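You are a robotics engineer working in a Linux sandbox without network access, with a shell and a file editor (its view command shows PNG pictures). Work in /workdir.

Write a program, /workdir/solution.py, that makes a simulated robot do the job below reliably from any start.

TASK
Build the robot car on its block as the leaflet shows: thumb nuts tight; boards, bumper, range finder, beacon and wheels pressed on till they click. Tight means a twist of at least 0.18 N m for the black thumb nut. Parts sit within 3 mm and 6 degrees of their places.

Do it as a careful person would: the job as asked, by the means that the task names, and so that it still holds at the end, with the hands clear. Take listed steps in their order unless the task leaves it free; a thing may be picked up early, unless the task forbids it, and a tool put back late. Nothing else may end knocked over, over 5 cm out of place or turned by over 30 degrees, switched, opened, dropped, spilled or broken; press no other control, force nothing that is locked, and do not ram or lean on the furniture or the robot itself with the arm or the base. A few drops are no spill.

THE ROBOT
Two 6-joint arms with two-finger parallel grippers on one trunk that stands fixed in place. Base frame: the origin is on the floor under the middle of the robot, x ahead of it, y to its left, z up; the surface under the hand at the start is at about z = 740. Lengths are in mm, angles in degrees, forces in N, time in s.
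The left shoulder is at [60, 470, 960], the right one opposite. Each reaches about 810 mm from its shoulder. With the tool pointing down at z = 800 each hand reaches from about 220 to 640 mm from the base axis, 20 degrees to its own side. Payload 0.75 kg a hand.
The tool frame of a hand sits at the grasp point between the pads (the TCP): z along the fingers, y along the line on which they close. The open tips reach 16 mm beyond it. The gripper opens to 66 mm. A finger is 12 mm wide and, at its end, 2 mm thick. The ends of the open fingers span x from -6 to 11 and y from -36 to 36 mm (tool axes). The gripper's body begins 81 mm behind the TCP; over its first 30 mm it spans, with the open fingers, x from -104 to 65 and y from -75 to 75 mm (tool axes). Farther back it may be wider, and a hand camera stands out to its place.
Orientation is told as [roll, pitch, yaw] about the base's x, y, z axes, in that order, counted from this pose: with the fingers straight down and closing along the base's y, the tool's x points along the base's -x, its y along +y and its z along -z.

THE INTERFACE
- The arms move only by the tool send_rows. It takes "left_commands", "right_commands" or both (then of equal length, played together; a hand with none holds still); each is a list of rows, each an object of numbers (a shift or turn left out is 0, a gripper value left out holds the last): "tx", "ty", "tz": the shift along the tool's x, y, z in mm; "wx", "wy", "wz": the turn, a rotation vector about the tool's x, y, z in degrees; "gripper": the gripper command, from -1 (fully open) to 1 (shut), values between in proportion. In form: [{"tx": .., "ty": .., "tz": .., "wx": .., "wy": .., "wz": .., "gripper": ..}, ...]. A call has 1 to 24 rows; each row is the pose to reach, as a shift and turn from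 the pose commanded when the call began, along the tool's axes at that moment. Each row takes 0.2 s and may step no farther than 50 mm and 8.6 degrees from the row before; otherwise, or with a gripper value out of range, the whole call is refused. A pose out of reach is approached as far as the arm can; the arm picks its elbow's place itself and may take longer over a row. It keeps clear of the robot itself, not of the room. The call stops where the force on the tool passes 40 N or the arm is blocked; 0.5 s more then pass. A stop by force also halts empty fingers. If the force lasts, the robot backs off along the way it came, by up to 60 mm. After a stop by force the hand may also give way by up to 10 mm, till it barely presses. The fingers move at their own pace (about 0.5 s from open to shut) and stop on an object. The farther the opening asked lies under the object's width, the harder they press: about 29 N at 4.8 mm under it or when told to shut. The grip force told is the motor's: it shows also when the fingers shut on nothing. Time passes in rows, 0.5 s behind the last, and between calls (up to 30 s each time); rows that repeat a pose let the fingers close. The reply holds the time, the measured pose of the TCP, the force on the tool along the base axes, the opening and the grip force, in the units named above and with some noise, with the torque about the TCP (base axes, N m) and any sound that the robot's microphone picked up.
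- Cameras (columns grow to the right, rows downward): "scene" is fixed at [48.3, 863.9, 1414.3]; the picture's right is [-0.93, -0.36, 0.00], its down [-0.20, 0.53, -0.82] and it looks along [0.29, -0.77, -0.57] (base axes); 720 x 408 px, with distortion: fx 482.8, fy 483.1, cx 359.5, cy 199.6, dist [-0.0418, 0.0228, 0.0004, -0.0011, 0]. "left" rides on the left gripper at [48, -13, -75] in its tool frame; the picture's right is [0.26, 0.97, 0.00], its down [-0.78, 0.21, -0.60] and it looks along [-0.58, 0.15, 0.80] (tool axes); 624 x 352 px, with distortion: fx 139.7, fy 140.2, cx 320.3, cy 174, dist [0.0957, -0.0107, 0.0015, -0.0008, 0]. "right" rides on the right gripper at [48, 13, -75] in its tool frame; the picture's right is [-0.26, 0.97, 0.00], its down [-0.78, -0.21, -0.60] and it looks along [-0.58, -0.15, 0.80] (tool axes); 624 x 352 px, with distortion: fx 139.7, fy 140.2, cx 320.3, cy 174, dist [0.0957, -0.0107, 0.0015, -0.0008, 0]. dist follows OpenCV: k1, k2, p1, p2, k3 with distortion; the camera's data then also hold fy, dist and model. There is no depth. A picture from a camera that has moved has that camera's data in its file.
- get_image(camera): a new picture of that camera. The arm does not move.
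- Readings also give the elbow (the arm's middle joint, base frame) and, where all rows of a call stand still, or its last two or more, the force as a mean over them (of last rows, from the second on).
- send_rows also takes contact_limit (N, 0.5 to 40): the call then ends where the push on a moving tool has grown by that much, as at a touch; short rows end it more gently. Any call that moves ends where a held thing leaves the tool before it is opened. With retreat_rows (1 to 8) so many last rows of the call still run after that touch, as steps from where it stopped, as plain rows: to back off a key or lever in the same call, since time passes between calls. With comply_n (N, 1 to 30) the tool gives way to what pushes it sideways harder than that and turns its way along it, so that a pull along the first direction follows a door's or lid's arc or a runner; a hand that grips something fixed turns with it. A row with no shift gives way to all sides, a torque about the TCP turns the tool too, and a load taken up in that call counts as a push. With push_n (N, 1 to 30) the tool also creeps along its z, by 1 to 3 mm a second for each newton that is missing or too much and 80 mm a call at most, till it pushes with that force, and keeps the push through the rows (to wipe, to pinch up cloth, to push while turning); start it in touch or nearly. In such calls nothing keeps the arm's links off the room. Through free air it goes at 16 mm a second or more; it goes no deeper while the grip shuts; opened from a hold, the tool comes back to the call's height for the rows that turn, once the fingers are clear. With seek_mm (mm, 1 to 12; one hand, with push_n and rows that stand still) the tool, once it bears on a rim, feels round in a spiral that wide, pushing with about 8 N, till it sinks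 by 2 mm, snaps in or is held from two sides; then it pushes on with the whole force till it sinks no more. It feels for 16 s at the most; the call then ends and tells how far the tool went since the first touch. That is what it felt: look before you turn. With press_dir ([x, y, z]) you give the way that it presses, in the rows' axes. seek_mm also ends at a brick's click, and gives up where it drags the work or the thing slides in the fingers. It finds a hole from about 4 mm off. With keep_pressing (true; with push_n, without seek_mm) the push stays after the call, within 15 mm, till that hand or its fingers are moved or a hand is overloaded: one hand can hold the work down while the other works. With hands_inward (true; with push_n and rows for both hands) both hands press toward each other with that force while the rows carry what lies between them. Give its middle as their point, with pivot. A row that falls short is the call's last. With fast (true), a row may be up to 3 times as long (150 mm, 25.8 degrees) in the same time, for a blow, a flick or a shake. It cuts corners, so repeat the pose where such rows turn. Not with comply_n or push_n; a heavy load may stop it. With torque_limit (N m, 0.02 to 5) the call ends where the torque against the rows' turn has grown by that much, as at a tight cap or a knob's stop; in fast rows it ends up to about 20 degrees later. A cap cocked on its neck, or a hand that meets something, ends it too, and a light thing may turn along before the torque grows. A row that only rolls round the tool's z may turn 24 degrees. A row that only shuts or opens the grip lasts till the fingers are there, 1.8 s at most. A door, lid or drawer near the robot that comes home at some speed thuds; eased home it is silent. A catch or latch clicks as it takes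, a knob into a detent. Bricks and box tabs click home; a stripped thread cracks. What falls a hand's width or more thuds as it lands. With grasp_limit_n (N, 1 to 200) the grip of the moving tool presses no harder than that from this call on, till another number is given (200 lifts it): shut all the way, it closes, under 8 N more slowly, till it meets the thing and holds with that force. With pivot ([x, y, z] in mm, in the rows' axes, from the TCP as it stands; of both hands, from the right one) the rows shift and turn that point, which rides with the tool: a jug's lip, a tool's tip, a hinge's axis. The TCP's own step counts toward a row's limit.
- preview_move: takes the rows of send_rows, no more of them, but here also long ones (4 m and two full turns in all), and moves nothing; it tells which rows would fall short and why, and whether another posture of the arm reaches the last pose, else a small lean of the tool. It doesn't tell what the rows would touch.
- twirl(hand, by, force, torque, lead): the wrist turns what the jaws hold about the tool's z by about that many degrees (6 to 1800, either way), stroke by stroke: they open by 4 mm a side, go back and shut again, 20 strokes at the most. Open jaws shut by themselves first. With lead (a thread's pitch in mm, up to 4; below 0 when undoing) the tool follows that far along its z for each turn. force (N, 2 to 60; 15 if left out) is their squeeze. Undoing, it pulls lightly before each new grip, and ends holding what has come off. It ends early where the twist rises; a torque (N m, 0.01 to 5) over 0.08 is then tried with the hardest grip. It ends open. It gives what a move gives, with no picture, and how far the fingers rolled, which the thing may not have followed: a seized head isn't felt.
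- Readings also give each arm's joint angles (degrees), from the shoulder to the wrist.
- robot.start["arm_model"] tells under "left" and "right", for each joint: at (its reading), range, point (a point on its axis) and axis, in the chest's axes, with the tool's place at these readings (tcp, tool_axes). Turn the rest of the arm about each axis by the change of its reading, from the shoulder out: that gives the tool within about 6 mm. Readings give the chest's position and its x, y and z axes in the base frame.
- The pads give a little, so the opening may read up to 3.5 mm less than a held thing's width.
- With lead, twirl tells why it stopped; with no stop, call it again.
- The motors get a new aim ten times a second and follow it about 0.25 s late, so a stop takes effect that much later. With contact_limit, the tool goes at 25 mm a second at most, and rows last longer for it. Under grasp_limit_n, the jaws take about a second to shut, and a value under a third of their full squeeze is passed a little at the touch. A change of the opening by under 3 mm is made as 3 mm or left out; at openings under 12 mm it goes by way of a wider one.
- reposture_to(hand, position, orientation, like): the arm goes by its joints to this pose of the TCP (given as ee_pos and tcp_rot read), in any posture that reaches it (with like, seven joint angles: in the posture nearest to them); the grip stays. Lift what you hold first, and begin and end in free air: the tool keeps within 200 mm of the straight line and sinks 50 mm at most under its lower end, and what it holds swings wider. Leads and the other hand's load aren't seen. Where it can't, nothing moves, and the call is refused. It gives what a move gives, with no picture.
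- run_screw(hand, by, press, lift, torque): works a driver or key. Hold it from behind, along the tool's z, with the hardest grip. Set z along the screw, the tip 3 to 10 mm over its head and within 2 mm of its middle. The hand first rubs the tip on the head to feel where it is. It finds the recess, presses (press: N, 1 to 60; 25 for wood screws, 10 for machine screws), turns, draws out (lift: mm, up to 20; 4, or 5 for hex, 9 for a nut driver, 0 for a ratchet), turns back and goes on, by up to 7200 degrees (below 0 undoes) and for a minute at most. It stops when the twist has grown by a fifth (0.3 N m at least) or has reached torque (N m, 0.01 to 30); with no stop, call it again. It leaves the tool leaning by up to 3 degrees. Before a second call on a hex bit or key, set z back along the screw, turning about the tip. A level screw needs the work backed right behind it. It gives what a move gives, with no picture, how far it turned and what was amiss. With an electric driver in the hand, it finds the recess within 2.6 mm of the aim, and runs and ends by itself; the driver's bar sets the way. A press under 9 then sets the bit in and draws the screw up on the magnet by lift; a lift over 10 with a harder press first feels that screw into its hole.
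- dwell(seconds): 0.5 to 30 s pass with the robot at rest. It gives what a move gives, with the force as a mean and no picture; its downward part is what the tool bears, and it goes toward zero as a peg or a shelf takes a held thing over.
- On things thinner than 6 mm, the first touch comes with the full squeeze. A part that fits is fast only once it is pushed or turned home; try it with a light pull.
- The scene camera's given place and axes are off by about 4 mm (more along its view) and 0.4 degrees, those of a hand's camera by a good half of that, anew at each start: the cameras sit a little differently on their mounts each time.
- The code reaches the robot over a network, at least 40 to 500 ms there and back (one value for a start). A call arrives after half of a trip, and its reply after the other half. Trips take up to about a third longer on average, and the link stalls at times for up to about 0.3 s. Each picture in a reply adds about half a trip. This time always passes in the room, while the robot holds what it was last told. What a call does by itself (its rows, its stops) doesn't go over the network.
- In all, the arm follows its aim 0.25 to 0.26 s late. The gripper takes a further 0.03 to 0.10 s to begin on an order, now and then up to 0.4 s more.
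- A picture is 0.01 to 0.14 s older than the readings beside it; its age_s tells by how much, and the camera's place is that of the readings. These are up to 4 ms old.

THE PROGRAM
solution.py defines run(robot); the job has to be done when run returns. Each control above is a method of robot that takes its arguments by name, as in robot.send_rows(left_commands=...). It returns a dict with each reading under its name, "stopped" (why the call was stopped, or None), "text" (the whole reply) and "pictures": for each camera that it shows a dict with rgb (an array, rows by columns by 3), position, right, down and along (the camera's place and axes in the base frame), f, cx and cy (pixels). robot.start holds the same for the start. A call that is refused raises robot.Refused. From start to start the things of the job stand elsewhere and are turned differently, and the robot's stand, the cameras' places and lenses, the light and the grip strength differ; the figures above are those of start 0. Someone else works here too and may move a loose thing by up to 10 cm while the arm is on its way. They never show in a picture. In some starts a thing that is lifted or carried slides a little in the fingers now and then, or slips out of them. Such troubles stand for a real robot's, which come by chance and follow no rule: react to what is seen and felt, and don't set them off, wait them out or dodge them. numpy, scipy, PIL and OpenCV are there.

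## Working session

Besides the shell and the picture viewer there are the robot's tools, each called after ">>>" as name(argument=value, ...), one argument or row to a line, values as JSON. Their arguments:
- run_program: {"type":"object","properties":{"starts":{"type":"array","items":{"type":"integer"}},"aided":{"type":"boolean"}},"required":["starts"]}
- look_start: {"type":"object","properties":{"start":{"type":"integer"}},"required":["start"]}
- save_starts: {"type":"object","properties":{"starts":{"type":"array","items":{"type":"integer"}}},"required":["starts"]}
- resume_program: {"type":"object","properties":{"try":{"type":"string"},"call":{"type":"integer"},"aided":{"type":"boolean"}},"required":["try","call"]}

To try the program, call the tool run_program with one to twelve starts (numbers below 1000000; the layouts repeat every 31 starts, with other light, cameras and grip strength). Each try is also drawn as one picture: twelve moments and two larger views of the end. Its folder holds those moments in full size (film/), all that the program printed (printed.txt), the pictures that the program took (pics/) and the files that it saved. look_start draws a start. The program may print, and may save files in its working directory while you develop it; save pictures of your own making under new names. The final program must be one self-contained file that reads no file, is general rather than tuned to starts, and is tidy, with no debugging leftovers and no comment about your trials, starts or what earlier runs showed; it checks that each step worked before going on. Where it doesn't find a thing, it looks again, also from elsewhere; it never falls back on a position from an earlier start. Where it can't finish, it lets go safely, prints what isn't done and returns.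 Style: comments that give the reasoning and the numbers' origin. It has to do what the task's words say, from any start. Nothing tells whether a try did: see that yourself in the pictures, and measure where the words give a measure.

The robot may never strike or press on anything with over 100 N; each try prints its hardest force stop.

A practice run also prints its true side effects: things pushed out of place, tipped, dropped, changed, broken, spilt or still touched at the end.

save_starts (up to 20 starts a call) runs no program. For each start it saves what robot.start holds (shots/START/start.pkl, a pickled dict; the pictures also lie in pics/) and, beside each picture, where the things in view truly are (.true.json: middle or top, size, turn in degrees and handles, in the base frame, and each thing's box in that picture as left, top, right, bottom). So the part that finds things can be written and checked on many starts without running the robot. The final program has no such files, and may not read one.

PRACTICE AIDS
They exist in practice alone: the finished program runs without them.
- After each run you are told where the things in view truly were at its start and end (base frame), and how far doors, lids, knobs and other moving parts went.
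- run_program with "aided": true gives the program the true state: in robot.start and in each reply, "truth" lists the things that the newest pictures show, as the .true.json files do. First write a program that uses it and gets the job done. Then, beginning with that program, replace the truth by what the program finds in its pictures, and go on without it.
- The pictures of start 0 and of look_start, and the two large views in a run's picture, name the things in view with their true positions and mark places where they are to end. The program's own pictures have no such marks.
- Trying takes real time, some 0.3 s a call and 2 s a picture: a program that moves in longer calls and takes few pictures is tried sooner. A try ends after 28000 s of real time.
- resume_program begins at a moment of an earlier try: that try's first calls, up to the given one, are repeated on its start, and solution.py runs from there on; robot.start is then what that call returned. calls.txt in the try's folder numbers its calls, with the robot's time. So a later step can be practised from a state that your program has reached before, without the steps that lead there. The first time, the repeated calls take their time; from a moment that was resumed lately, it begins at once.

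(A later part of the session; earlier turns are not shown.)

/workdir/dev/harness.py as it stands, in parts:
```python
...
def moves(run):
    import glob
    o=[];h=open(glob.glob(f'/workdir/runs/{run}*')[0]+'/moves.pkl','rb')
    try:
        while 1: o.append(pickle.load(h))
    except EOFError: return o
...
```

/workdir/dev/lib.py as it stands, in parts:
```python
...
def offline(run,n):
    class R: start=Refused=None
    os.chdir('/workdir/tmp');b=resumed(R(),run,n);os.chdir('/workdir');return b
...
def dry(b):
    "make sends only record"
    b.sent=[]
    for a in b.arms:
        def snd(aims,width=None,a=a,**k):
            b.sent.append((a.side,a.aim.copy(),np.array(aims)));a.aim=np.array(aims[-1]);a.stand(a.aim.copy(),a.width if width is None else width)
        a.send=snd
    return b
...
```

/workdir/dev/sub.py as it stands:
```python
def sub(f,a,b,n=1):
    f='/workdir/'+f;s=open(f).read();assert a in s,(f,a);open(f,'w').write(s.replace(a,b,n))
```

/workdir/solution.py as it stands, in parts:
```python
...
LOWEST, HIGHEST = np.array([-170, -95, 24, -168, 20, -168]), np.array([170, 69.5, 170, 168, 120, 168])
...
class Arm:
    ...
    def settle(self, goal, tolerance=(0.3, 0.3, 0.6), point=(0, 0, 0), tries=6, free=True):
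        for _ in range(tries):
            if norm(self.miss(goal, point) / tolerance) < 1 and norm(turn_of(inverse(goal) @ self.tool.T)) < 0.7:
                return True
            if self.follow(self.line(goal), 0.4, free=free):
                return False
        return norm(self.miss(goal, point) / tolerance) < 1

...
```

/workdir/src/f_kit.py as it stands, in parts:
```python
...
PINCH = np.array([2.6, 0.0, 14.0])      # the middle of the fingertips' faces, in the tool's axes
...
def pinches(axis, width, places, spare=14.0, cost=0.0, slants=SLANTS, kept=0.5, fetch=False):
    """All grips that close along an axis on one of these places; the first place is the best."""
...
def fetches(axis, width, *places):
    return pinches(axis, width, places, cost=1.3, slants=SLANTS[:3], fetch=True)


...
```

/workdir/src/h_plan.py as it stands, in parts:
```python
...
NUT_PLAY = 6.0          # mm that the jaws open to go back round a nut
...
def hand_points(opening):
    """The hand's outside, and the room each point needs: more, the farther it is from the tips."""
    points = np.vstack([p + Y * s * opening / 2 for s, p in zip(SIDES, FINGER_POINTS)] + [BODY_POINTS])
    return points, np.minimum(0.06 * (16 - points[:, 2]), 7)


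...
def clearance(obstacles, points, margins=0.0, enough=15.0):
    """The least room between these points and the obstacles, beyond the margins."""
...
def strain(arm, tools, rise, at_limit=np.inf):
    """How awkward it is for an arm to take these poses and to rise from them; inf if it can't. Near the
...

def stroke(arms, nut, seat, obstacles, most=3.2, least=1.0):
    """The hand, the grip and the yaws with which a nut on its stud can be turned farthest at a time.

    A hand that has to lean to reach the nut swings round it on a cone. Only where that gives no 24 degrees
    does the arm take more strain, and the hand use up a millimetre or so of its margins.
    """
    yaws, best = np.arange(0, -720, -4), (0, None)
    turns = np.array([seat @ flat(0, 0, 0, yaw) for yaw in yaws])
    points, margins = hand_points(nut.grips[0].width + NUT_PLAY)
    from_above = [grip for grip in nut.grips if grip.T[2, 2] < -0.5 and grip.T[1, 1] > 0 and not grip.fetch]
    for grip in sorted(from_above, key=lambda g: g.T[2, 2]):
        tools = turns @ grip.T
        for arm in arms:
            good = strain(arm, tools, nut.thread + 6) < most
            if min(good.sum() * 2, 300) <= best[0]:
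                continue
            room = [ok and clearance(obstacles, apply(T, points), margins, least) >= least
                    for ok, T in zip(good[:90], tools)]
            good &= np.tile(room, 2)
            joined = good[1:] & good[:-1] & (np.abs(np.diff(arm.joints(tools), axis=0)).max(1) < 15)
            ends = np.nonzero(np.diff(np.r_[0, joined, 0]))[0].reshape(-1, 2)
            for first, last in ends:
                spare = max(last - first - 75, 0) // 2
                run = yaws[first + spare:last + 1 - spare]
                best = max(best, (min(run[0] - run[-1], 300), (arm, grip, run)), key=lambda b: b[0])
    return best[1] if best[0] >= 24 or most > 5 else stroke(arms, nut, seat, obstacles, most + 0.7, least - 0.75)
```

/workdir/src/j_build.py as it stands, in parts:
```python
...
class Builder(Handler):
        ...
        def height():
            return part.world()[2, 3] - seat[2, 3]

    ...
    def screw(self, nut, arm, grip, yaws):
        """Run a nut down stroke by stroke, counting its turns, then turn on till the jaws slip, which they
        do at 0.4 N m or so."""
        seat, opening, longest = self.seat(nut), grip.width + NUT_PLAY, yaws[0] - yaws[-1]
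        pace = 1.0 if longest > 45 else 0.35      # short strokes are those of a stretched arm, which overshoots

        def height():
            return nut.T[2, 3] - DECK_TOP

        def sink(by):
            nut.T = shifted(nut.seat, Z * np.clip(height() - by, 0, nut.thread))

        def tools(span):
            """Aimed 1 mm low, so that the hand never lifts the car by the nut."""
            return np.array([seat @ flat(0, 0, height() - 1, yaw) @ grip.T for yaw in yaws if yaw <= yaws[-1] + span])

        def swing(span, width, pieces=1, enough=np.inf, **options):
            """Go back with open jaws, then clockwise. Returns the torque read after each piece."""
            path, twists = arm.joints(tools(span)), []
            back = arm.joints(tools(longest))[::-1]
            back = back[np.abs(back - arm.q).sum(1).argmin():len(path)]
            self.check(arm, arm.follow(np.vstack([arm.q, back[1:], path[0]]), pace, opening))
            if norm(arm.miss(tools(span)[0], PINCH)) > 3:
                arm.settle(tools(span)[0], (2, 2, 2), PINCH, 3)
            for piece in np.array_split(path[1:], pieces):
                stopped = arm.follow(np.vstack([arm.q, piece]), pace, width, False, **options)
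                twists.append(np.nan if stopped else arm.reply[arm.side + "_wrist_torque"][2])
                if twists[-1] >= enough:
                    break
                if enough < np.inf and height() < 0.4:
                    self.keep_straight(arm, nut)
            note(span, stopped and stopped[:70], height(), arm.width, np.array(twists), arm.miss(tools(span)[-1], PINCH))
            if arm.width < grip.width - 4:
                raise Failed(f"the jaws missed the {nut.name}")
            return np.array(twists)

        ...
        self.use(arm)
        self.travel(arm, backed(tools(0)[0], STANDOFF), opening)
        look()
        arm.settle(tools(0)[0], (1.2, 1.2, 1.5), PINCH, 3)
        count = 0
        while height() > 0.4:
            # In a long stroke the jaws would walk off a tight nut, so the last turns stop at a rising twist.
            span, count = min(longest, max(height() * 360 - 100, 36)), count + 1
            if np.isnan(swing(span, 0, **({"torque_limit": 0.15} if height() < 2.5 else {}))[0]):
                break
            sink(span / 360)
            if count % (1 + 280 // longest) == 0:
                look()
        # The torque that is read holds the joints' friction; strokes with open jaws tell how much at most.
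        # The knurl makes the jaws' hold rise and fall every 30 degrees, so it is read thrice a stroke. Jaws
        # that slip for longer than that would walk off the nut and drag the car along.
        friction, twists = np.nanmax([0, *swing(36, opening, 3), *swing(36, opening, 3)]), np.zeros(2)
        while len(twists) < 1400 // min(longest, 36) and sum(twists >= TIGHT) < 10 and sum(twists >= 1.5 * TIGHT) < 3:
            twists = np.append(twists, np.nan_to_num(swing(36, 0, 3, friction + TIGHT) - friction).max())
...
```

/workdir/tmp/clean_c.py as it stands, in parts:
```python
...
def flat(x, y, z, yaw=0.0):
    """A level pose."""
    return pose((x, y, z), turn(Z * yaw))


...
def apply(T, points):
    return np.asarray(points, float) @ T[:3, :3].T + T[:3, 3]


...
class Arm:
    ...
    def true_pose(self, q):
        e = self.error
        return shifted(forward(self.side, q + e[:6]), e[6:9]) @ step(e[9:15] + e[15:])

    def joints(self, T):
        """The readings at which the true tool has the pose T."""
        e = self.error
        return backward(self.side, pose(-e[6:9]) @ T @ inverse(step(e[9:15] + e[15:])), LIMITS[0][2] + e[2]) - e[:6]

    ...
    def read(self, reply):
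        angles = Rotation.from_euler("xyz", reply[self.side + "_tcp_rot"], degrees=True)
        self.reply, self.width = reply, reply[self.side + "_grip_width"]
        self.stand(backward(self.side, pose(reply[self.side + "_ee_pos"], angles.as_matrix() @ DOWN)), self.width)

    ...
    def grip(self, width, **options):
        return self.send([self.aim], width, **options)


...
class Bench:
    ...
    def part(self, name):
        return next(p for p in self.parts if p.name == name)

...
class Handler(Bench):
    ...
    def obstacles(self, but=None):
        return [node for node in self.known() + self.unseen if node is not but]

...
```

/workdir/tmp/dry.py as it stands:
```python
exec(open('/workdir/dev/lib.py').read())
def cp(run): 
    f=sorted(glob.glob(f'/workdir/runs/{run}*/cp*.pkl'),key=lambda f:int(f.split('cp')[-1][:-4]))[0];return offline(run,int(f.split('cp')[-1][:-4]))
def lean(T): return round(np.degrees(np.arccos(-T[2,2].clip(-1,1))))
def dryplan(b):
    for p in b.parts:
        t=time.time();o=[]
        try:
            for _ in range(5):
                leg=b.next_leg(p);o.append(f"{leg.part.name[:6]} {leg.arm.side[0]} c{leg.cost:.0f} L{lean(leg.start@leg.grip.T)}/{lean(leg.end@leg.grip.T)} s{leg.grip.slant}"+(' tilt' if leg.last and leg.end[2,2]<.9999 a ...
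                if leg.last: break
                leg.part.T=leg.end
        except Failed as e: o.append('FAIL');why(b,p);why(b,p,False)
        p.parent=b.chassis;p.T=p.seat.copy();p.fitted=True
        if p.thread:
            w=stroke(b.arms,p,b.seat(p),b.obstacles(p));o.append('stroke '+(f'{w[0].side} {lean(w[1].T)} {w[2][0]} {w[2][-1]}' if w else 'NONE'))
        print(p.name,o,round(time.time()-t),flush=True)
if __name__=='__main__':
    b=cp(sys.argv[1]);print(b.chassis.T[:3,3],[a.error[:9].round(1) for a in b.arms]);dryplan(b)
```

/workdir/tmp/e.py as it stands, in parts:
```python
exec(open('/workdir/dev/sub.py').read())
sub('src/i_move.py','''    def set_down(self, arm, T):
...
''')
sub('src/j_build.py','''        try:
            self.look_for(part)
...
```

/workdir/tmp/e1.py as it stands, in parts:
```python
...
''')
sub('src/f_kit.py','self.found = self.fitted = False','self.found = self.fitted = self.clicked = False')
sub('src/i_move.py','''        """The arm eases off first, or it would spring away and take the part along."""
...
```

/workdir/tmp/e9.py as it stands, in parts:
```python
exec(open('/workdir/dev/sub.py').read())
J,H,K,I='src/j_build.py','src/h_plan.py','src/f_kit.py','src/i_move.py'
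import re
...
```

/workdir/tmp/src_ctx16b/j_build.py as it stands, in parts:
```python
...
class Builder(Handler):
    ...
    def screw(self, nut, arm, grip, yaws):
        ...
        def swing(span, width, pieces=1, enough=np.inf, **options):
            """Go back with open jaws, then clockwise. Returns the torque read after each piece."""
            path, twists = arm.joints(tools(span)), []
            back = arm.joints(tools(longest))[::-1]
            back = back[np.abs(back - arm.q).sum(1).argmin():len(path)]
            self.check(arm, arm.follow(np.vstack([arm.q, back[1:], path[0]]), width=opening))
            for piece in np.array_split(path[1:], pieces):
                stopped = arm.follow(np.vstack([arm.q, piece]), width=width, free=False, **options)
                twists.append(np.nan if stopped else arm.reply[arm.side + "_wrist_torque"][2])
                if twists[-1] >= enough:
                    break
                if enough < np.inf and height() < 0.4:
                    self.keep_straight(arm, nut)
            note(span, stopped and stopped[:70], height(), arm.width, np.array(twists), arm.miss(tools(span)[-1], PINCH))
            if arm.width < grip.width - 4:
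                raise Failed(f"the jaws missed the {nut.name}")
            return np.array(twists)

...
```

```bash
cd /workdir; awk '/stroke/{c++} c>=2' runs/080_start24/notes.txt | cut -c1-110 | awk '{printf "%s | ", $0; if (NR%2==0) print ""}' | head -62;  python - <<'E'
exec(open('dev/lib.py').read())
np.set_printoptions(precision=1,suppress=True,linewidth=200)
f=sorted(int(f.split('cp')[-1][:-4]) for f in glob.glob('runs/080_start24/cp*.pkl'))[-1]
b=offline('080_start24',f);a=[x for x in b.arms if x.side=='right'][0]
M=[m for m in moves('080_start24') if m['n']>f+25 and m['side']=='right']
bad=[k for k,m in enumerate(M) if m['stopped']]
for k in bad[:3]:
  for m in M[max(k-7,0):k+3]:
    print(m['n'],len(m['aims']),apply(a.true_pose(m['q']),PINCH),'q',m['q'],'lead',(m['aims'][-1]-m['q'])[:5],'F',m['F'],(m['stopped'] or '')[15:70])
  print()
E
```

```text
stroke right 48.00 -308 -332 5.95 | car 0.53 | 
24 None 5.95 24.40 [0.1] [ 0.45  0.03 -0.49] | 24 None 5.88 24.70 [-0.11] [ 0.79 -0.52 -0.55] | 
24 None 5.82 24.70 [0.09] [-1.3  -1.1  -5.84] | 24 None 5.75 24.60 [0.05] [1.33 0.42 8.17] | 
24 None 5.68 24.20 [0.09] [ 0.74 -0.52 -1.65] | 24 stopped in row 12 (right hand): the force on the tool passed its limit 5.62 24.20 [nan] [ 1.54 -1.42 -0.18] | 
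36 None 5.62 31.20 [-0.04 -0.09  0.1 ] [-0.4   0.43  5.73] | 36 None 5.62 31.30 [ 0.   -0.14  0.04] [-2.96 -1.27 -0.63] | 
36 None 5.62 24.20 [0.07 0.   0.11] [-2.35 -1.51 -4.07] | 36 None 5.55 24.50 [0.03  nan 0.03] [ 0.67 -0.84  5.7 ] | 
36 None 5.48 24.70 [ 0.09 -0.01  0.07] [-0.45 -0.77  5.65] | 36 None 5.42 24.60 [0.04 0.   0.11] [-4.3  -1.3  -8.39] | 
36 None 5.35 24.00 [-0.04  0.03  0.11] [ 0.   -1.86 -1.34] | 36 None 5.28 24.10 [0.   0.03 0.07] [-1.05 -0.49 -0.89] | 
36 None 5.22 23.80 [0.06 0.04 0.09] [-0.18  0.02 -0.1 ] | 36 None 5.15 23.30 [0.05 0.03 0.14] [ 0.78 -1.16 -0.18] | 
36 None 5.08 23.80 [ 0.06 -0.01  0.09] [ 0.16 -0.94 -0.34] | 36 None 5.02 23.20 [0.08 0.05 0.11] [ 0.52 -1.39 -0.34] | 
36 None 4.95 22.40 [ 0.07 -0.01  0.08] [ 1.83 -2.87 -0.33] | 36 None 4.88 0.00 [0.04 0.   0.05] [ 1.05 -1.15 -0.62] | 
TROUBLE the jaws missed the rear nut | chassis? [0.04 0.11 0.65] [13.99  9.41  1.53  0.28 -0.89  4.95] OUT | 
leading 24.40 [-15.66 -18.14   0.  ] [-13.14 -15.61  -0.95] | leading 24.40 [-15.66 -18.14   0.  ] [-10.67 -15.34  -0.6 ] | 
leading 24.40 [-15.66 -18.14   0.  ] [-11.06 -14.43  -1.35] | chassis? [0.04 0.12 0.66] [14.03  9.12  1.52  0.09 -1.02  4.75] OUT | 
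leading 24.50 [-15.76 -17.57   0.  ] [-13.88 -16.86  -0.85] | leading 24.50 [-15.76 -17.57   0.  ] [-12.07 -16.31  -0.79] | 
leading 24.50 [-15.76 -17.57   0.  ] [-11.98 -16.32  -0.88] | chassis? [0.04 0.12 0.66] [14.04  9.    1.52  0.14 -1.1   4.59] OUT | 
leading 24.60 [-15.82 -17.21   0.  ] [-12.95 -16.79   1.55] | leading 24.60 [-15.82 -17.21   0.  ] [-10.49 -16.53   1.44] | 
leading 24.60 [-15.82 -17.21   0.  ] [-10.01 -16.63   1.44] | chassis? [0.04 0.11 0.66] [14.02  8.98  1.6   0.19 -1.24  4.55] OUT | 
leading 24.70 [-15.8  -17.13   0.  ] [-13.33 -16.45  -0.17] | leading 24.70 [-15.8  -17.13   0.  ] [-12.12 -16.43   0.09] | 
leading 24.70 [-15.8  -17.13   0.  ] [-10.81 -16.12   0.12] | chassis? [0.04 0.11 0.65] [13.97  8.95  1.6   0.22 -1.28  4.53] OUT | 
leading 24.80 [-15.75 -17.07   0.  ] [-12.76 -15.89   2.49] | leading 24.80 [-15.75 -17.07   0.  ] [-11.51 -15.79   2.66] | 
leading 24.80 [-15.75 -17.07   0.  ] [-10.32 -15.69   2.8 ] | chassis? [0.04 0.11 0.63] [13.91  8.88  1.67  0.32 -1.4   4.42] OUT | 
leading 24.80 [-15.71 -16.84   0.  ] [-13.7  -16.15  -2.29] | leading 24.80 [-15.71 -16.84   0.  ] [-12.27 -16.31  -2.02] | 
leading 24.80 [-15.71 -16.84   0.  ] [-11.94 -16.21  -1.99] | chassis? [0.04 0.11 0.64] [13.84  8.82  1.68  0.3  -1.43  4.39] OUT | 
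leading 24.80 [-15.65 -16.75   0.  ] [-14.3  -15.95  -0.84] | leading 24.80 [-15.65 -16.75   0.  ] [-12.25 -16.15  -0.69] | 
leading 24.80 [-15.65 -16.75   0.  ] [ -9.06 -15.6   -0.97] | chassis? [0.04 0.35 0.53] [11.78  8.75  1.81  0.54 -1.64  4.47] OUT | 
leading 24.80 [-13.38 -16.94   0.  ] [-13.71 -16.68  -0.46] | leading 24.80 [-13.38 -16.94   0.  ] [-11.88 -16.74  -0.39] | 
leading 24.80 [-13.38 -16.94   0.  ] [-10.46 -16.21  -0.5 ] | chassis? [0.04 0.22 0.65] [11.66  8.57  1.64  0.33 -1.46  4.41] OUT | 
leading 24.70 [-13.28 -16.68   0.  ] [-12.93 -15.77  -1.33] | leading 24.70 [-13.28 -16.68   0.  ] [-11.97 -15.88  -1.26] | 
leading 24.70 [-13.28 -16.68   0.  ] [-11.12 -15.58  -1.08] | chassis? [0.04 0.19 0.66] [11.59  8.53  1.57  0.29 -1.37  4.4 ] OUT | 
leading 24.60 [-13.21 -16.62   0.  ] [-12.54 -16.7   -0.11] | leading 24.60 [-13.21 -16.62   0.  ] [-12.16 -16.92   0.04] | 
leading 24.60 [-13.21 -16.62   0.  ] [-10.32 -16.59  -0.25] | chassis? [0.04 0.2  0.65] [11.56  8.47  1.57  0.31 -1.33  4.31] OUT | 
stroke left 48.00 -28 -52 4.88 | car 0.46 | 
24 None 4.88 24.40 [0.08] [-2.13 -3.55  0.06] | 24 None 4.82 24.50 [0.01] [-3.59 -3.73 -0.44] | 
24 None 4.75 23.90 [0.12] [-3.01 -5.32  0.35] | 24 None 4.68 23.90 [0.09] [-4.34 -5.74  0.63] | 
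24 None 4.62 22.70 [0.08] [-5.3  -6.83  0.74] | 24 None 4.55 22.20 [0.13] [-4.9  -7.37  0.73] | 
24 None 4.48 0.00 [0.04] [0.45 0.22 0.46] | TROUBLE the jaws missed the rear nut | 
chassis? [0.01 0.03 0.05] [ 5.14 12.15 -5.78  0.53 -3.39  3.31] OUT | stroke left 48.00 -28 -52 4.48 | 
car 0.02 | TROUBLE the car isn't where it was | 
chassis? [0.01 0.04 0.05] [ 4.65 12.11 -4.47  0.6  -0.94  2.34] OUT | stroke left 48.00 -28 -52 4.48 | 
car 0.03 | TROUBLE the car isn't where it was | 
chassis? [0.01 0.04 0.05] [ 6.13 12.31 -1.1  -0.33 -0.68  3.3 ] OUT | stroke left 48.00 -28 -52 4.48 | 
car 0.03 | TROUBLE the car isn't where it was | 
chassis? [0.02 0.04 0.05] [ 6.01 12.39 -0.07 -0.49  0.3   3.64] OUT | stroke left 48.00 -28 -52 4.48 | 
car 0.02 | TROUBLE the car isn't where it was | 
chassis? [0.01 0.03 0.05] [ 6.33 12.07  0.84 -1.16  0.7   4.05] OUT | stroke left 48.00 -28 -52 4.48 | 
car 0.04 | TROUBLE the car isn't where it was | 
chassis? [0.01 0.04 0.05] [ 6.07 12.26 -0.58 -0.4   0.26  3.4 ] OUT | stroke left 48.00 -28 -52 4.48 | 
car 0.02 | TROUBLE the car isn't where it was | 
chassis? [0.02 0.04 0.05] [ 4.52 11.76 -5.79 -0.12 -3.23  3.16] OUT | FAILED the rear nut isn't tight  | 
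449 16 [641.8  -8.6 835.1] q [ 40.8  66.3  32.1 -14.8  38.   22.4] lead [ 0.1 -0.5 -1.4 -0.4  0.2] F [-15.2, -13.1, 1.3] 
450 16 [643.1  -8.9 844.6] q [ 34.5  66.1  30.9  22.6  39.7 -28.2] lead [-0.2  0.5 -1.7  0.1  0.1] F [-30.2, -19.0, 9.2] 
451 15 [642.4  -7.6 844.9] q [ 40.9  65.5  32.1 -15.1  38.2  22.4] lead [ 0.   0.5 -1.5 -0.1 -0.1] F [-27.7, -24.5, 9.6] 
452 16 [640.5  -6.5 835. ] q [ 34.7  67.2  30.2  22.7  39.8 -29. ] lead [-0.4 -0.5 -1.2 -0.1 -0.2] F [-14.6, -8.8, 2.1] 
453 3 [640.1  -6.6 836.5] q [ 34.8  66.5  31.4  22.8  39.1 -28.9] lead [-0.5 -2.4 -1.2 -0.3  0.2] F [27.7, 19.2, -7.2] 
454 3 [640.2  -6.3 839.8] q [ 34.8  66.6  30.7  22.4  39.8 -28.4] lead [-0.5 -2.4 -1.6  0.  -0.2] F [-6.5, -2.8, -7.8] 
455 2 [640.1  -3.8 844. ] q [ 34.9  66.6  29.9  22.6  40.2 -28.5] lead [-0.7 -2.8 -0.9  0.1 -1. ] F [-13.6, -7.8, -7.7] 
457 16 [641.7  -6.6 843.4] q [38.9 64.1 35.  -3.  34.9  6. ] lead [  1.9   1.6  -4.4 -12.3   3. ] F [-2.9, -2.4, 0.8] 12 (right hand): the force on the tool passed its limit
458 12 [643.8  -8.2 845.5] q [ 34.5  66.4  30.1  22.3  39.9 -28.3] lead [-0.3  0.2 -1.2  0.3 -0.4] F [-22.9, -15.0, 7.2] 
459 8 [643.3  -7.  845.5] q [ 36.6  64.   35.1  11.4  34.6 -13. ] lead [ 0.  -2.3 -0.6 -0.3 -0.1] F [11.1, 8.3, -5.7] 

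474 9 [645.1  -6.2 846.9] q [38.7 64.4 34.1 -2.6 34.7  5.8] lead [ 0.2  0.6 -0.  -0.  -0.3] F [-8.9, -7.2, 15.3] 
475 8 [645.5  -6.7 847.2] q [ 40.7  65.7  31.6 -14.7  37.4  21.9] lead [ 0.3  1.  -0.8 -0.3  0.6] F [-19.6, -19.2, 13.3] 
476 16 [640.7  -6.5 833.1] q [ 34.8  67.7  29.5  22.1  40.2 -28.1] lead [-0.4 -0.2 -0.3  0.9 -0.7] F [-25.1, -16.6, 8.2] 
477 3 [640.2  -6.8 833.2] q [ 34.7  67.4  30.   22.8  40.1 -29. ] lead [-0.3 -2.7  0.8  0.1 -1. ] F [25.5, 16.4, -4.9] 
478 3 [640.2  -7.2 833.4] q [ 34.8  66.8  31.4  22.6  38.9 -28.6] lead [-0.4 -2.  -0.7  0.   0.2] F [19.3, 13.2, -5.3] 
479 3 [639.9  -6.9 838. ] q [ 34.8  66.8  30.4  22.   40.1 -27.7] lead [-0.5 -2.  -1.2  0.6 -0.6] F [-18.0, -11.2, -5.2] 
480 8 [641.7  -8.7 836.9] q [ 36.6  64.3  35.9  11.7  34.2 -12.6] lead [ 0.2 -1.9 -0.8 -0.5  0. ] F [18.1, 12.9, 0.8] 
482 9 [642.2  -7.9 837.3] q [38.4 64.7 34.9 -0.4 34.7  3. ] lead [ 0.4  0.3 -1.  -2.2 -0.6] F [-7.9, -6.4, 5.6] 8 (right hand): the force on the tool passed its limit 
483 9 [642.5  -7.3 837.4] q [ 40.9  66.6  31.1 -14.9  38.5  22.3] lead [ 0.1 -0.  -0.4 -0.1 -0.8] F [-17.3, -15.3, 9.8] 
484 16 [641.3  -6.  833.3] q [ 34.8  68.1  28.7  21.7  40.5 -27.3] lead [-0.5 -0.7  0.4  1.2 -1.2] F [-29.2, -18.8, 9.6] 
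```

```bash
cd /workdir && python - <<'E'
exec(open('tmp/dry.py').read().split("if __name__")[0])
np.set_printoptions(precision=0,suppress=True,linewidth=220)
for run in ('080_start24','079_start57'):
  f=sorted(int(f.split('cp')[-1][:-4]) for f in glob.glob(f'runs/{run}/cp*.pkl'))
  b=None
  for n in f:
    b=offline(run,n)
    if b.part('front nut').fitted: break
  nut=b.part('rear nut');nut.parent=b.chassis;nut.T=nut.seat.copy();nut.fitted=True
  seat=b.seat(nut);obs=b.obstacles(nut);yaws=np.arange(0,-360,-4);turns=np.array([seat@flat(0,0,0,y) for y in yaws])
  pts,mg=hand_points(nut.grips[0].width+NUT_PLAY)
  for g in nut.grips:
    if not(g.T[2,2]<-.4 and g.T[1,1]>0 and not g.fetch) or lean(g.T)<46: continue
    for a in b.arms[(run!='080_start24')*0:][:: -1 if run=='080_start24' else 1][:1]:
        tools=turns@g.T;q=a.joints(tools);ok=np.nonzero((q[:,2]>27)&np.isfinite(q[:,2]))[0]
        print(run,a.side,lean(g.T),apply(g.T,PINCH));print(' yaw',-yaws[ok]);print(' elb',q[ok,2]);print(' wri',q[ok,4]);print(' j4 ',q[ok,3]);print(' str',strain(a,tools,12)[ok]*10);print(' clr',np.array([clearance(obs,apply(T,pts),mg,9) for T in tools[ok]]))
E
```

```text
080_start24 left 66 [ 0.  0. 10.]
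 yaw [ 8 12 16 20 24 28 32 36 40 44 48 52 56 60 64 68 72]
 elb [34. 41. 46. 50. 53. 55. 56. 57. 57. 57. 56. 54. 52. 48. 44. 38. 30.]
 wri [41. 35. 30. 25. 20. 15. 11.  6.  4.  8. 12. 17. 22. 27. 32. 37. 43.]
 j4  [  72.   76.   80.   84.   89.   95.  104.  124. -160. -110.  -96.  -88.  -83.  -78.  -74.  -70.  -66.]
 str [inf inf inf inf inf inf inf inf inf inf inf inf inf inf inf inf inf]
 clr [-9. -9. -9. -9. -5. -5. -5. -1.  1.  0. -0. -1. -1. -1. -1. -1. -1.]
080_start24 left 60 [ 0.  0. 10.]
 yaw [12 16 20 24 28 32 36 40 44 48 52 56 60 64 68]
 elb [34. 40. 44. 48. 50. 51. 52. 52. 52. 51. 49. 46. 43. 38. 32.]
 wri [38. 33. 27. 22. 18. 13. 10.  9. 11. 15. 19. 24. 29. 35. 41.]
 j4  [ 59.  60.  60.  59.  55.  46.  28.  -4. -31. -46. -52. -55. -56. -55. -54.]
 str [inf 40. 33. 39. inf inf inf inf inf inf inf 34. 35. 44. inf]
 clr [-7. -7. -7. -7. -7. -7. -7. -4.  0. -0. -1. -1. -1. -1. -1.]
080_start24 left 54 [ 0.  0. 10.]
 yaw [16 20 24 28 32 36 40 44 48 52 56 60 64]
 elb [30. 36. 40. 42. 44. 45. 45. 45. 43. 41. 39. 34. 28.]
 wri [40. 34. 30. 26. 23. 21. 21. 22. 24. 27. 31. 36. 42.]
 j4  [ 43.  41.  37.  32.  23.  13.   0. -12. -22. -29. -34. -37. -39.]
 str [inf 41. 34. 31. 34. 43. inf 40. 33. 31. 36. 46. inf]
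 clr [ 2.  3.  3.  2.  2.  1. -1. -0. -1. -1. -1. -1. -1.]
080_start24 left 48 [ 0.  0. 10.]
 yaw [28 32 36 40 44 48 52]
 elb [30. 32. 33. 34. 33. 31. 28.]
 wri [39. 36. 35. 34. 35. 37. 40.]
 j4  [ 20.  14.   8.   1.  -6. -12. -17.]
 str [55. 45. 41. 40. 42. 47. 62.]
 clr [ 2.  2.  1.  0. -0. -1. -1.]
080_start24 left 48 [ 0.  0. 10.]
 yaw [204 208 212 216 220 224 228 232 236]
 elb [31. 34. 36. 37. 37. 36. 35. 32. 27.]
 wri [39. 36. 33. 32. 32. 33. 35. 38. 42.]
 j4  [ 25.  20.  13.   6.  -1.  -8. -14. -19. -23.]
 str [53. 43. 45. inf inf inf 42. 51. inf]
 clr [-6. -6. -1.  1.  0. -0. -1. -1. -1.]
080_start24 left 54 [ 0.  0. 10.]
 yaw [192 196 200 204 208 212 216 220 224 228 232 236 240 244]
 elb [28. 35. 39. 43. 45. 46. 47. 47. 47. 45. 43. 40. 36. 30.]
 wri [43. 37. 32. 28. 24. 21. 20. 20. 21. 23. 27. 31. 36. 42.]
 j4  [ 45.  44.  42.  38.  32.  22.  10.  -3. -16. -26. -33. -37. -40. -41.]
 str [inf 48. 37. 33. 35. 47. inf inf inf 36. 32. 36. 45. inf]
 clr [-12.  -9.  -8.  -5.  -6.  -6.   1.   0.  -0.  -1.  -1.  -1.  -1.  -1.]
080_start24 left 60 [ 0.  0. 10.]
 yaw [188 192 196 200 204 208 212 216 220 224 228 232 236 240 244 248]
 elb [30. 38. 43. 47. 50. 52. 53. 54. 54. 53. 52. 50. 47. 44. 39. 32.]
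 wri [43. 36. 31. 26. 21. 16. 12.  9.  9. 11. 15. 20. 25. 30. 35. 41.]
 j4  [ 59.  61.  62.  62.  61.  57.  47.  24. -13. -40. -51. -56. -58. -58. -57. -55.]
 str [inf 49. 37. 33. inf inf inf inf inf inf inf inf 34. 36. 45. inf]
 clr [ -9. -14.  -9.  -9.  -9.  -9.  -6.  -0.   1.   0.  -1.  -1.  -1.  -1.  -1.  -2.]
080_start24 left 66 [ 0.  0. 10.]
 yaw [188 192 196 200 204 208 212 216 220 224 228 232 236 240 244 248 252]
 elb [37. 43. 48. 51. 54. 56. 57. 58. 58. 58. 56. 55. 52. 49. 44. 38. 29.]
 wri [40. 34. 29. 24. 19. 14. 10.  6.  5.  9. 13. 18. 23. 28. 33. 38. 45.]
 j4  [  74.   78.   82.   87.   93.  100.  112.  142. -148. -112.  -98.  -90.  -84.  -79.  -75.  -70.  -66.]
 str [inf inf inf inf inf inf inf inf inf inf inf inf inf inf inf inf inf]
 clr [-9. -9. -9. -9. -9. -7. -7. -7.  0.  0. -0. -1. -1. -1. -1. -1. -1.]
079_start57 right 66 [ 0.  0. 10.]
 yaw [300 304 308 312 316 320 324 328 332 336]
 elb [33. 37. 40. 42. 42. 42. 41. 39. 36. 31.]
 wri [23. 17. 12.  8.  6.  7. 11. 16. 21. 26.]
 j4  [ 53.  52.  46.  32.   2. -33. -52. -59. -62. -61.]
 str [inf inf inf inf inf inf inf inf inf inf]
 clr [-1. -1. -1. -0.  0. -0. -3. -8. -8. -8.]
079_start57 right 60 [ 0.  0. 10.]
 yaw [308 312 316 320 324 328]
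 elb [31. 33. 34. 34. 32. 29.]
 wri [22. 20. 18. 19. 21. 24.]
 j4  [ 22.  12.  -1. -15. -26. -34.]
 str [inf inf inf inf inf inf]
 clr [-1. -0.  0. -5. -7. -7.]
079_start57 right 54 [ 0.  0. 10.]
 yaw []
 elb []
 wri []
 j4  []
 str []
 clr []
079_start57 right 48 [ 0.  0. 10.]
 yaw []
 elb []
 wri []
 j4  []
 str []
 clr []
079_start57 right 48 [ 0.  0. 10.]
 yaw []
 elb []
 wri []
 j4  []
 str []
 clr []
079_start57 right 54 [ 0.  0. 10.]
 yaw []
 elb []
 wri []
 j4  []
 str []
 clr []
079_start57 right 60 [ 0.  0. 10.]
 yaw [124 128 132 136 140 144 148 152]
 elb [30. 33. 36. 36. 36. 35. 32. 28.]
 wri [25. 21. 18. 17. 18. 20. 23. 28.]
 j4  [ 30.  23.  12.  -1. -15. -27. -36. -41.]
 str [inf inf inf inf inf inf inf inf]
 clr [-1. -1. -0.  0.  1.  2. -3. -9.]
079_start57 right 66 [ 0.  0. 10.]
 yaw [116 120 124 128 132 136 140 144 148 152 156]
 elb [28. 35. 39. 41. 43. 44. 44. 43. 41. 37. 33.]
 wri [29. 22. 17. 12.  8.  5.  7. 10. 15. 20. 26.]
 j4  [ 54.  55.  54.  49.  35.   2. -37. -55. -62. -64. -63.]
 str [inf inf inf inf inf inf inf inf inf inf inf]
 clr [-1. -1. -1. -1. -0. -0. -1. -3. -3. -7. -9.]
```

```bash
cd /workdir && python - <<'E'
exec(open('dev/sub.py').read())
sub('src/h_plan.py','def stroke(arms, nut, seat, obstacles, most=3.2, least=1.0):','def stroke(arms, nut, seat, obstacles, cramped=False):')
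sub('src/h_plan.py','''    does the arm take more strain, and the hand use up a millimetre or so of its margins.
''','''    do the wrist and the hand use up their margins. The elbow keeps a bend of 35 degrees even then: a
    straighter arm scatters by a centimetre in height, and would lift the car by the nut.
''')
sub('src/h_plan.py','''    yaws, best = np.arange(0, -720, -4), (0, None)''','''    yaws, best, least = np.arange(0, -720, -4), (0, None), -1.3 if cramped else 1.0''')
sub('src/h_plan.py','''            good = strain(arm, tools, nut.thread + 6) < most
''','''            q, good = arm.joints(tools), strain(arm, tools, nut.thread + 6) < 3.2
            if cramped:
                good = np.all((q > LOWEST - 1) & (q < HIGHEST), 1) & (q[:, 2] > 35)
''')
sub('src/h_plan.py','np.diff(arm.joints(tools), axis=0)','np.diff(q, axis=0)')
sub('src/h_plan.py','best[0] >= 24 or most > 5 else stroke(arms, nut, seat, obstacles, most + 0.7, least - 0.75)','best[0] >= 24 or cramped else stroke(arms, nut, seat, obstacles, True)')
sub('src/j_build.py','''        pace = 1.0 if longest > 45 else 0.35      # short strokes are those of a stretched arm, which overshoots
''','')
sub('src/j_build.py','path[0]]), pace, opening))','path[0]]), width=opening))')
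sub('src/j_build.py','''PINCH)) > 3:
                arm.settle(tools(span)[0]''','''PINCH)) > 3:      # as a stretched arm may
                arm.settle(tools(span)[0]''')
sub('src/j_build.py','piece]), pace, width, False, **options)','piece]), width=width, free=False, **options)')
E
cat > tmp/dry3.py <<'E'
exec(open('/workdir/tmp/dry.py').read().split("if __name__")[0])
for run in sys.argv[1:]:
  for n in sorted(int(f.split('cp')[-1][:-4]) for f in glob.glob(f'runs/{run}/cp*.pkl')):
    b=offline(run,n)
    if b.part('front nut').fitted: break
  p=b.part('rear nut');p.parent=b.chassis;p.T=p.seat.copy();p.fitted=True
  w=stroke(b.arms,p,b.seat(p),b.obstacles(p));q=w[0].joints(np.array([b.seat(p)@flat(0,0,0,y)@w[1].T for y in w[2]]))
  print(run,w[0].side,lean(w[1].T),w[2][0],w[2][-1],q[:,2].round(),q[:,4].round(),flush=True)
E
(python tmp/dry3.py 080_start24 079_start57 & python tmp/dry3.py 079_start29 073_start130; wait); python dev/final.py; awk 'length>120' solution.py | wc -l; python -m pyflakes solution.py 2>&1 | head -3; grep -n -i "note(\|debug\|checkpoint\|# dev\|open(" solution.py | head
```

```text
079_start29 right 48 -308 -332 [38. 40. 41. 41. 41. 40. 38.] [33. 31. 29. 28. 29. 30. 33.]
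080_start24 right 54 -300 -316 [37. 40. 43. 45. 46.] [36. 31. 27. 24. 21.]
073_start130 left 48 -4 -32 [40. 45. 48. 51. 53. 55. 56. 56.] [46. 41. 36. 32. 29. 26. 24. 22.]
079_start57 left 42 -12 -52 [38. 41. 44. 46. 47. 48. 48. 48. 47. 45. 43.] [44. 41. 38. 35. 33. 32. 32. 33. 34. 36. 39.]
2741 lines
long 1388 134 + pinches(Y, 15.6, [(0, 0, 10.5)], cost=3, slants=[0]) + fet
undefined set()
1
python3.13: No module named pyflakes
```

```bash
cd /workdir && python - <<'E'
exec(open('dev/sub.py').read())
sub('src/h_plan.py','-1.3 if cramped','-1.6 if cramped')
sub('src/h_plan.py','best[0] >= 24 or cramped','best[0] >= 16 or cramped')
sub('src/h_plan.py','gives no 24 degrees','gives no 16 degrees')
sub('src/j_build.py','''            if np.isnan(swing(span, 0, **({"torque_limit": 0.15} if height() < 2.5 else {}))[0]):
                break
''','''            options = {"torque_limit": 0.15} if height() < 2.5 else {}
            if np.isnan(swing(span, 0, **options)[0]) and options:
                break
''')
sub('src/j_build.py','''        def tools(span):
            """Aimed 1 mm low, so that the hand never lifts the car by the nut."""
            return np.array([seat @ flat(0, 0, height() - 1, yaw) @ grip.T for yaw in yaws if yaw <= yaws[-1] + span])
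''','''        def tools(span, low=1):
            """Aimed low, so that the hand never lifts the car by the nut."""
            return np.array([seat @ flat(0, 0, height() - low, yaw) @ grip.T for yaw in yaws if yaw <= yaws[-1] + span])
''')
sub('src/j_build.py','''            for piece in np.array_split(path[1:], pieces):
''','''            if longest < 45 and not width:      # that arm's shoulder sticks and slips by 5 mm; this is 3 N more
                path = arm.joints(tools(span, 6))
            for piece in np.array_split(path[1:], pieces):
''')
s=open('src/f_kit.py').read();i=s.index('+ pinches(Y, 15.6, [(0, 0, 10.5)]');print(s[i-200:i+200])
E
(python tmp/dry3.py 080_start24 079_start57 & python tmp/dry3.py 079_start29 073_start130; wait)
```

```text
             + fetches(Z, 40, (0, 0, 20), (3.5, 0, 20)), 0, reversible=True),
        Part("short spacer", spacer_model(13), (75, 0, 27), 30, pinches(Y, 15.6, [(0, 0, 7.5)], slants=[0])
             + pinches(Y, 15.6, [(0, 0, 10.5)], cost=3, slants=[0]) + fetches(Z, 13, (0, 0, 6.5), (3.5, 0, 6.5)), 0, reversible=True),
        Part("deck", deck_model(), (0, 0, 40), 17, deck),
        Part("front 
079_start29 right 48 -308 -332 [38. 40. 41. 41. 41. 40. 38.] [33. 31. 29. 28. 29. 30. 33.]
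080_start24 left 54 -20 -56 [36. 40. 42. 44. 45. 45. 45. 43. 41. 39.] [34. 30. 26. 23. 21. 21. 22. 24. 27. 31.]
073_start130 left 48 -4 -32 [40. 45. 48. 51. 53. 55. 56. 56.] [46. 41. 36. 32. 29. 26. 24. 22.]
079_start57 left 42 -12 -32 [38. 41. 44. 46. 47. 48.] [44. 41. 38. 35. 33. 32.]
```

```bash
cd /workdir && python - <<'E'
exec(open('dev/sub.py').read())
sub('src/f_kit.py','cost=3, slants=[0]) + fetches(Z, 13, (0, 0, 6.5), (3.5, 0, 6.5)), 0, reversible=True),','cost=3, slants=[0])\n             + fetches(Z, 13, (0, 0, 6.5), (3.5, 0, 6.5)), 0, reversible=True),')
E
python dev/final.py; awk 'length>120' solution.py | wc -l; cp solution.py tmp/clean_d.py; cp -r src tmp/src_ctx17; python -c "import solution"; sed -n '/def screw/,/def keep_straight/p' solution.py | sed -n 1,52p
```

```text
2745 lines
undefined set()
0
    def screw(self, nut, arm, grip, yaws):
        """Run a nut down stroke by stroke, counting its turns, then turn on till the jaws slip, which they
        do at 0.4 N m or so."""
        seat, opening, longest = self.seat(nut), grip.width + NUT_PLAY, yaws[0] - yaws[-1]

        def height():
            return nut.T[2, 3] - DECK_TOP

        def sink(by):
            nut.T = shifted(nut.seat, Z * np.clip(height() - by, 0, nut.thread))

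        def tools(span, low=1):
            """Aimed low, so that the hand never lifts the car by the nut."""
            return np.array([seat @ flat(0, 0, height() - low, yaw) @ grip.T for yaw in yaws if yaw <= yaws[-1] + span])

        def swing(span, width, pieces=1, enough=np.inf, **options):
            """Go back with open jaws, then clockwise. Returns the torque read after each piece."""
            path, twists = arm.joints(tools(span)), []
            back = arm.joints(tools(longest))[::-1]
            back = back[np.abs(back - arm.q).sum(1).argmin():len(path)]
            self.check(arm, arm.follow(np.vstack([arm.q, back[1:], path[0]]), width=opening))
            if norm(arm.miss(tools(span)[0], PINCH)) > 3:      # as a stretched arm may
                arm.settle(tools(span)[0], (2, 2, 2), PINCH, 3)
            if longest < 45 and not width:      # that arm's shoulder sticks and slips by 5 mm; this is 3 N more
                path = arm.joints(tools(span, 6))
            for piece in np.array_split(path[1:], pieces):
                stopped = arm.follow(np.vstack([arm.q, piece]), width=width, free=False, **options)
                twists.append(np.nan if stopped else arm.reply[arm.side + "_wrist_torque"][2])
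                if twists[-1] >= enough:
                    break
                if enough < np.inf and height() < 0.4:
                    self.keep_straight(arm, nut)
            if arm.width < grip.width - 4:
                raise Failed(f"the jaws missed the {nut.name}")
            return np.array(twists)

        def look():
            agreement = self.sight_car(arm, arm.view())
            if agreement < AGREES:
                raise Failed("the car isn't where it was")

        sink(0)
        self.use(arm)
        self.travel(arm, backed(tools(0)[0], STANDOFF), opening)
        look()
        arm.settle(tools(0)[0], (1.2, 1.2, 1.5), PINCH, 3)
        count = 0
        while height() > 0.4:
            # In a long stroke the jaws would walk off a tight nut, so the last turns stop at a rising twist.
            span, count = min(longest, max(height() * 360 - 100, 36)), count + 1
            options = {"torque_limit": 0.15} if height() < 2.5 else {}
            if np.isnan(swing(span, 0, **options)[0]) and options:
```

>>> run_program(
  starts=[55,100,101],
)

```text
start 55: the program ran to its end; ended at 3915 s after 1598 calls; force stops 3, the hardest at 40 N; side effects: none; picture: runs/081_start55/film.png
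truly, at the start (base frame, mm): drive motor middle [626.0, 95.0, 751.0], turned -171.0 degrees; drive motor middle [619.0, -99.0, 751.0], turned 13.0 degrees; motor clamp middle [387.0, 177.0, 749.0], turned 114.0 degrees; cell pack middle [270.0, 67.0, 755.0], turned -73.0 degrees; short spacer middle [544.0, 272.0, 746.0], turned -90.0 degrees; long spacer middle [554.0, -88.0, 760.0], turned -109.0 degrees; car deck middle [564.0, -387.0, 771.0], turned -78.0 degrees; purple battery middle [258.0, 276.0, 763.0], turned 75.0 degrees; kit wheel middle [641.0, 214.0, 773.0], turned 90.0 degrees; kit wheel middle [635.0, -192.0, 773.0], turned 73.0 degrees; driver board middle [596.0, 303.0, 755.0], turned -107.0 degrees; bumper middle [540.0, 175.0, 750.0], turned -43.0 degrees; black thumb nut middle [543.0, -143.0, 747.0], turned 44.0 degrees; black thumb nut middle [331.0, -157.0, 747.0], turned 76.0 degrees; kit breadboard middle [363.0, 63.0, 745.0], turned -112.0 degrees; controller board middle [507.0, -249.0, 750.0], turned 136.0 degrees
truly, at the end (base frame, mm): drive motor middle [619.0, 46.0, 795.0], turned 90.0 degrees; drive motor middle [619.0, -45.0, 795.0], turned 92.0 degrees; motor clamp middle [637.0, 1.0, 810.0], turned 94.0 degrees; cell pack middle [566.0, 1.0, 799.0], turned -90.0 degrees; car deck middle [562.0, 1.0, 835.0], turned -90.0 degrees; purple battery middle [663.0, 1.0, 851.0], turned 90.0 degrees; kit wheel middle [640.0, 71.0, 794.0], turned 171.0 degrees; kit wheel middle [641.0, -69.0, 794.0], turned -178.0 degrees; driver board middle [520.0, 0.0, 799.0], turned -90.0 degrees; bumper middle [457.0, 0.0, 794.0], turned -91.0 degrees; black thumb nut middle [486.0, 0.0, 835.0], turned 6.0 degrees; black thumb nut middle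 [636.0, 1.0, 838.0], turned 128.0 degrees; kit breadboard middle [526.0, 0.0, 833.0], turned -89.0 degrees; controller board middle [589.0, 0.0, 838.0], turned -91.0 degrees; range finder middle [458.0, 0.0, 842.0], turned -89.0 degrees; beacon middle [487.0, -30.0, 844.0], turned 178.0 degrees
Trouble: the cell pack doesn't show where it should be in the jaws.
The front nut took a twist of 0.32 N m.
The rear nut took a twist of 0.42 N m.
Trouble: the rear nut sits 4 mm high or askew.
The rear nut took a twist of 0.47 N m.
Trouble: the battery doesn't show where it should be in the jaws.
Trouble: the battery doesn't show where it should be in the jaws.
Trouble: the battery doesn't go in.
Trouble: the right wheel fell out of the jaws.
Trouble: the right wheel fell out of the jaws.
Trouble: the right wheel fell out of the jaws.
The car is built.

start 100: the program ran to its end; ended at 2278 s after 1061 calls; force stops 1, the hardest at 40 N; side effects: none; picture: runs/081_start100/film.png
truly, at the start (base frame, mm): drive motor middle [588.0, 119.0, 751.0], turned -169.0 degrees; drive motor middle [609.0, -175.0, 751.0], turned 32.0 degrees; motor clamp middle [690.0, 235.0, 749.0], turned 11.0 degrees; cell pack middle [509.0, 96.0, 755.0], turned -87.0 degrees; short spacer middle [376.0, 242.0, 746.0], turned -87.0 degrees; long spacer middle [460.0, 66.0, 760.0], turned 176.0 degrees; car deck middle [614.0, -431.0, 771.0], turned -100.0 degrees; purple battery middle [340.0, 210.0, 763.0], turned -68.0 degrees; kit wheel middle [522.0, 176.0, 773.0], turned 89.0 degrees; kit wheel middle [588.0, -266.0, 773.0], turned 95.0 degrees; driver board middle [492.0, 289.0, 755.0], turned -127.0 degrees; bumper middle [296.0, -79.0, 750.0], turned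 24.0 degrees; black thumb nut middle [352.0, -265.0, 747.0], turned -109.0 degrees; black thumb nut middle [390.0, -151.0, 747.0], turned 59.0 degrees; kit breadboard middle [333.0, 54.0, 745.0], turned -5.0 degrees; controller board middle [476.0, -245.0, 750.0], turned -116.0 degrees
truly, at the end (base frame, mm): drive motor middle [570.0, -5.0, 795.0], turned 18.0 degrees; drive motor middle [570.0, -95.0, 795.0], turned 164.0 degrees; motor clamp middle [587.0, -50.0, 809.0], turned -90.0 degrees; cell pack middle [517.0, -50.0, 799.0], turned -89.0 degrees; car deck middle [513.0, -49.0, 834.0], turned -90.0 degrees; purple battery middle [614.0, -49.0, 850.0], turned 90.0 degrees; kit wheel middle [591.0, 20.0, 795.0], turned -180.0 degrees; kit wheel middle [592.0, -119.0, 795.0], turned 0.0 degrees; driver board middle [471.0, -50.0, 799.0], turned -90.0 degrees; bumper middle [408.0, -50.0, 794.0], turned -90.0 degrees; black thumb nut middle [587.0, -50.0, 834.0], turned 3.0 degrees; black thumb nut middle [438.0, -50.0, 835.0], turned 47.0 degrees; kit breadboard middle [477.0, -49.0, 832.0], turned -90.0 degrees; controller board middle [540.0, -50.0, 837.0], turned -91.0 degrees; range finder middle [409.0, -49.0, 842.0], turned -90.0 degrees; beacon middle [438.0, -79.0, 844.0], turned -80.0 degrees
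The front nut took a twist of 0.38 N m.
The rear nut took a twist of 0.24 N m.
Trouble: the breadboard has slid too far in the jaws.
The car is built.

start 101: the program ran to its end; ended at 1998 s after 867 calls; force stops 0; side effects: none; picture: runs/081_start101/film.png
truly, at the start (base frame, mm): drive motor middle [587.0, 201.0, 751.0], turned -177.0 degrees; drive motor middle [577.0, -52.0, 751.0], turned 6.0 degrees; motor clamp middle [554.0, 364.0, 749.0], turned 150.0 degrees; cell pack middle [455.0, 184.0, 755.0], turned -64.0 degrees; short spacer middle [596.0, 154.0, 746.0], turned -108.0 degrees; long spacer middle [401.0, 351.0, 760.0], turned 169.0 degrees; car deck middle [420.0, -343.0, 771.0], turned -75.0 degrees; purple battery middle [241.0, 323.0, 763.0], turned 94.0 degrees; kit wheel middle [558.0, 289.0, 773.0], turned 109.0 degrees; kit wheel middle [578.0, -202.0, 773.0], turned 102.0 degrees; driver board middle [378.0, 209.0, 755.0], turned -62.0 degrees; bumper middle [448.0, 282.0, 750.0], turned -9.0 degrees; black thumb nut middle [514.0, 172.0, 747.0], turned -66.0 degrees; black thumb nut middle [239.0, 16.0, 747.0], turned 141.0 degrees; kit breadboard middle [470.0, -72.0, 745.0], turned -89.0 degrees; controller board middle [403.0, -175.0, 750.0], turned -109.0 degrees
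truly, at the end (base frame, mm): drive motor middle [569.0, 96.0, 795.0], turned 22.0 degrees; drive motor middle [569.0, 5.0, 795.0], turned 165.0 degrees; motor clamp middle [586.0, 51.0, 809.0], turned 92.0 degrees; cell pack middle [517.0, 50.0, 799.0], turned 90.0 degrees; car deck middle [512.0, 51.0, 834.0], turned -90.0 degrees; purple battery middle [613.0, 52.0, 850.0], turned -90.0 degrees; kit wheel middle [591.0, 120.0, 795.0], turned 180.0 degrees; kit wheel middle [591.0, -19.0, 795.0], turned 1.0 degrees; driver board middle [471.0, 51.0, 799.0], turned -90.0 degrees; bumper middle [408.0, 51.0, 794.0], turned -90.0 degrees; black thumb nut middle [587.0, 51.0, 834.0], turned -152.0 degrees; black thumb nut middle [437.0, 51.0, 835.0], turned 178.0 degrees; kit breadboard middle [476.0, 50.0, 832.0], turned -90.0 degrees; controller board middle [539.0, 50.0, 837.0], turned -90.0 degrees; range finder middle [408.0, 50.0, 842.0], turned -90.0 degrees; beacon middle [437.0, 20.0, 844.0], turned 164.0 degrees
The front nut took a twist of 0.28 N m.
The rear nut took a twist of 0.29 N m.
The car is built.
```

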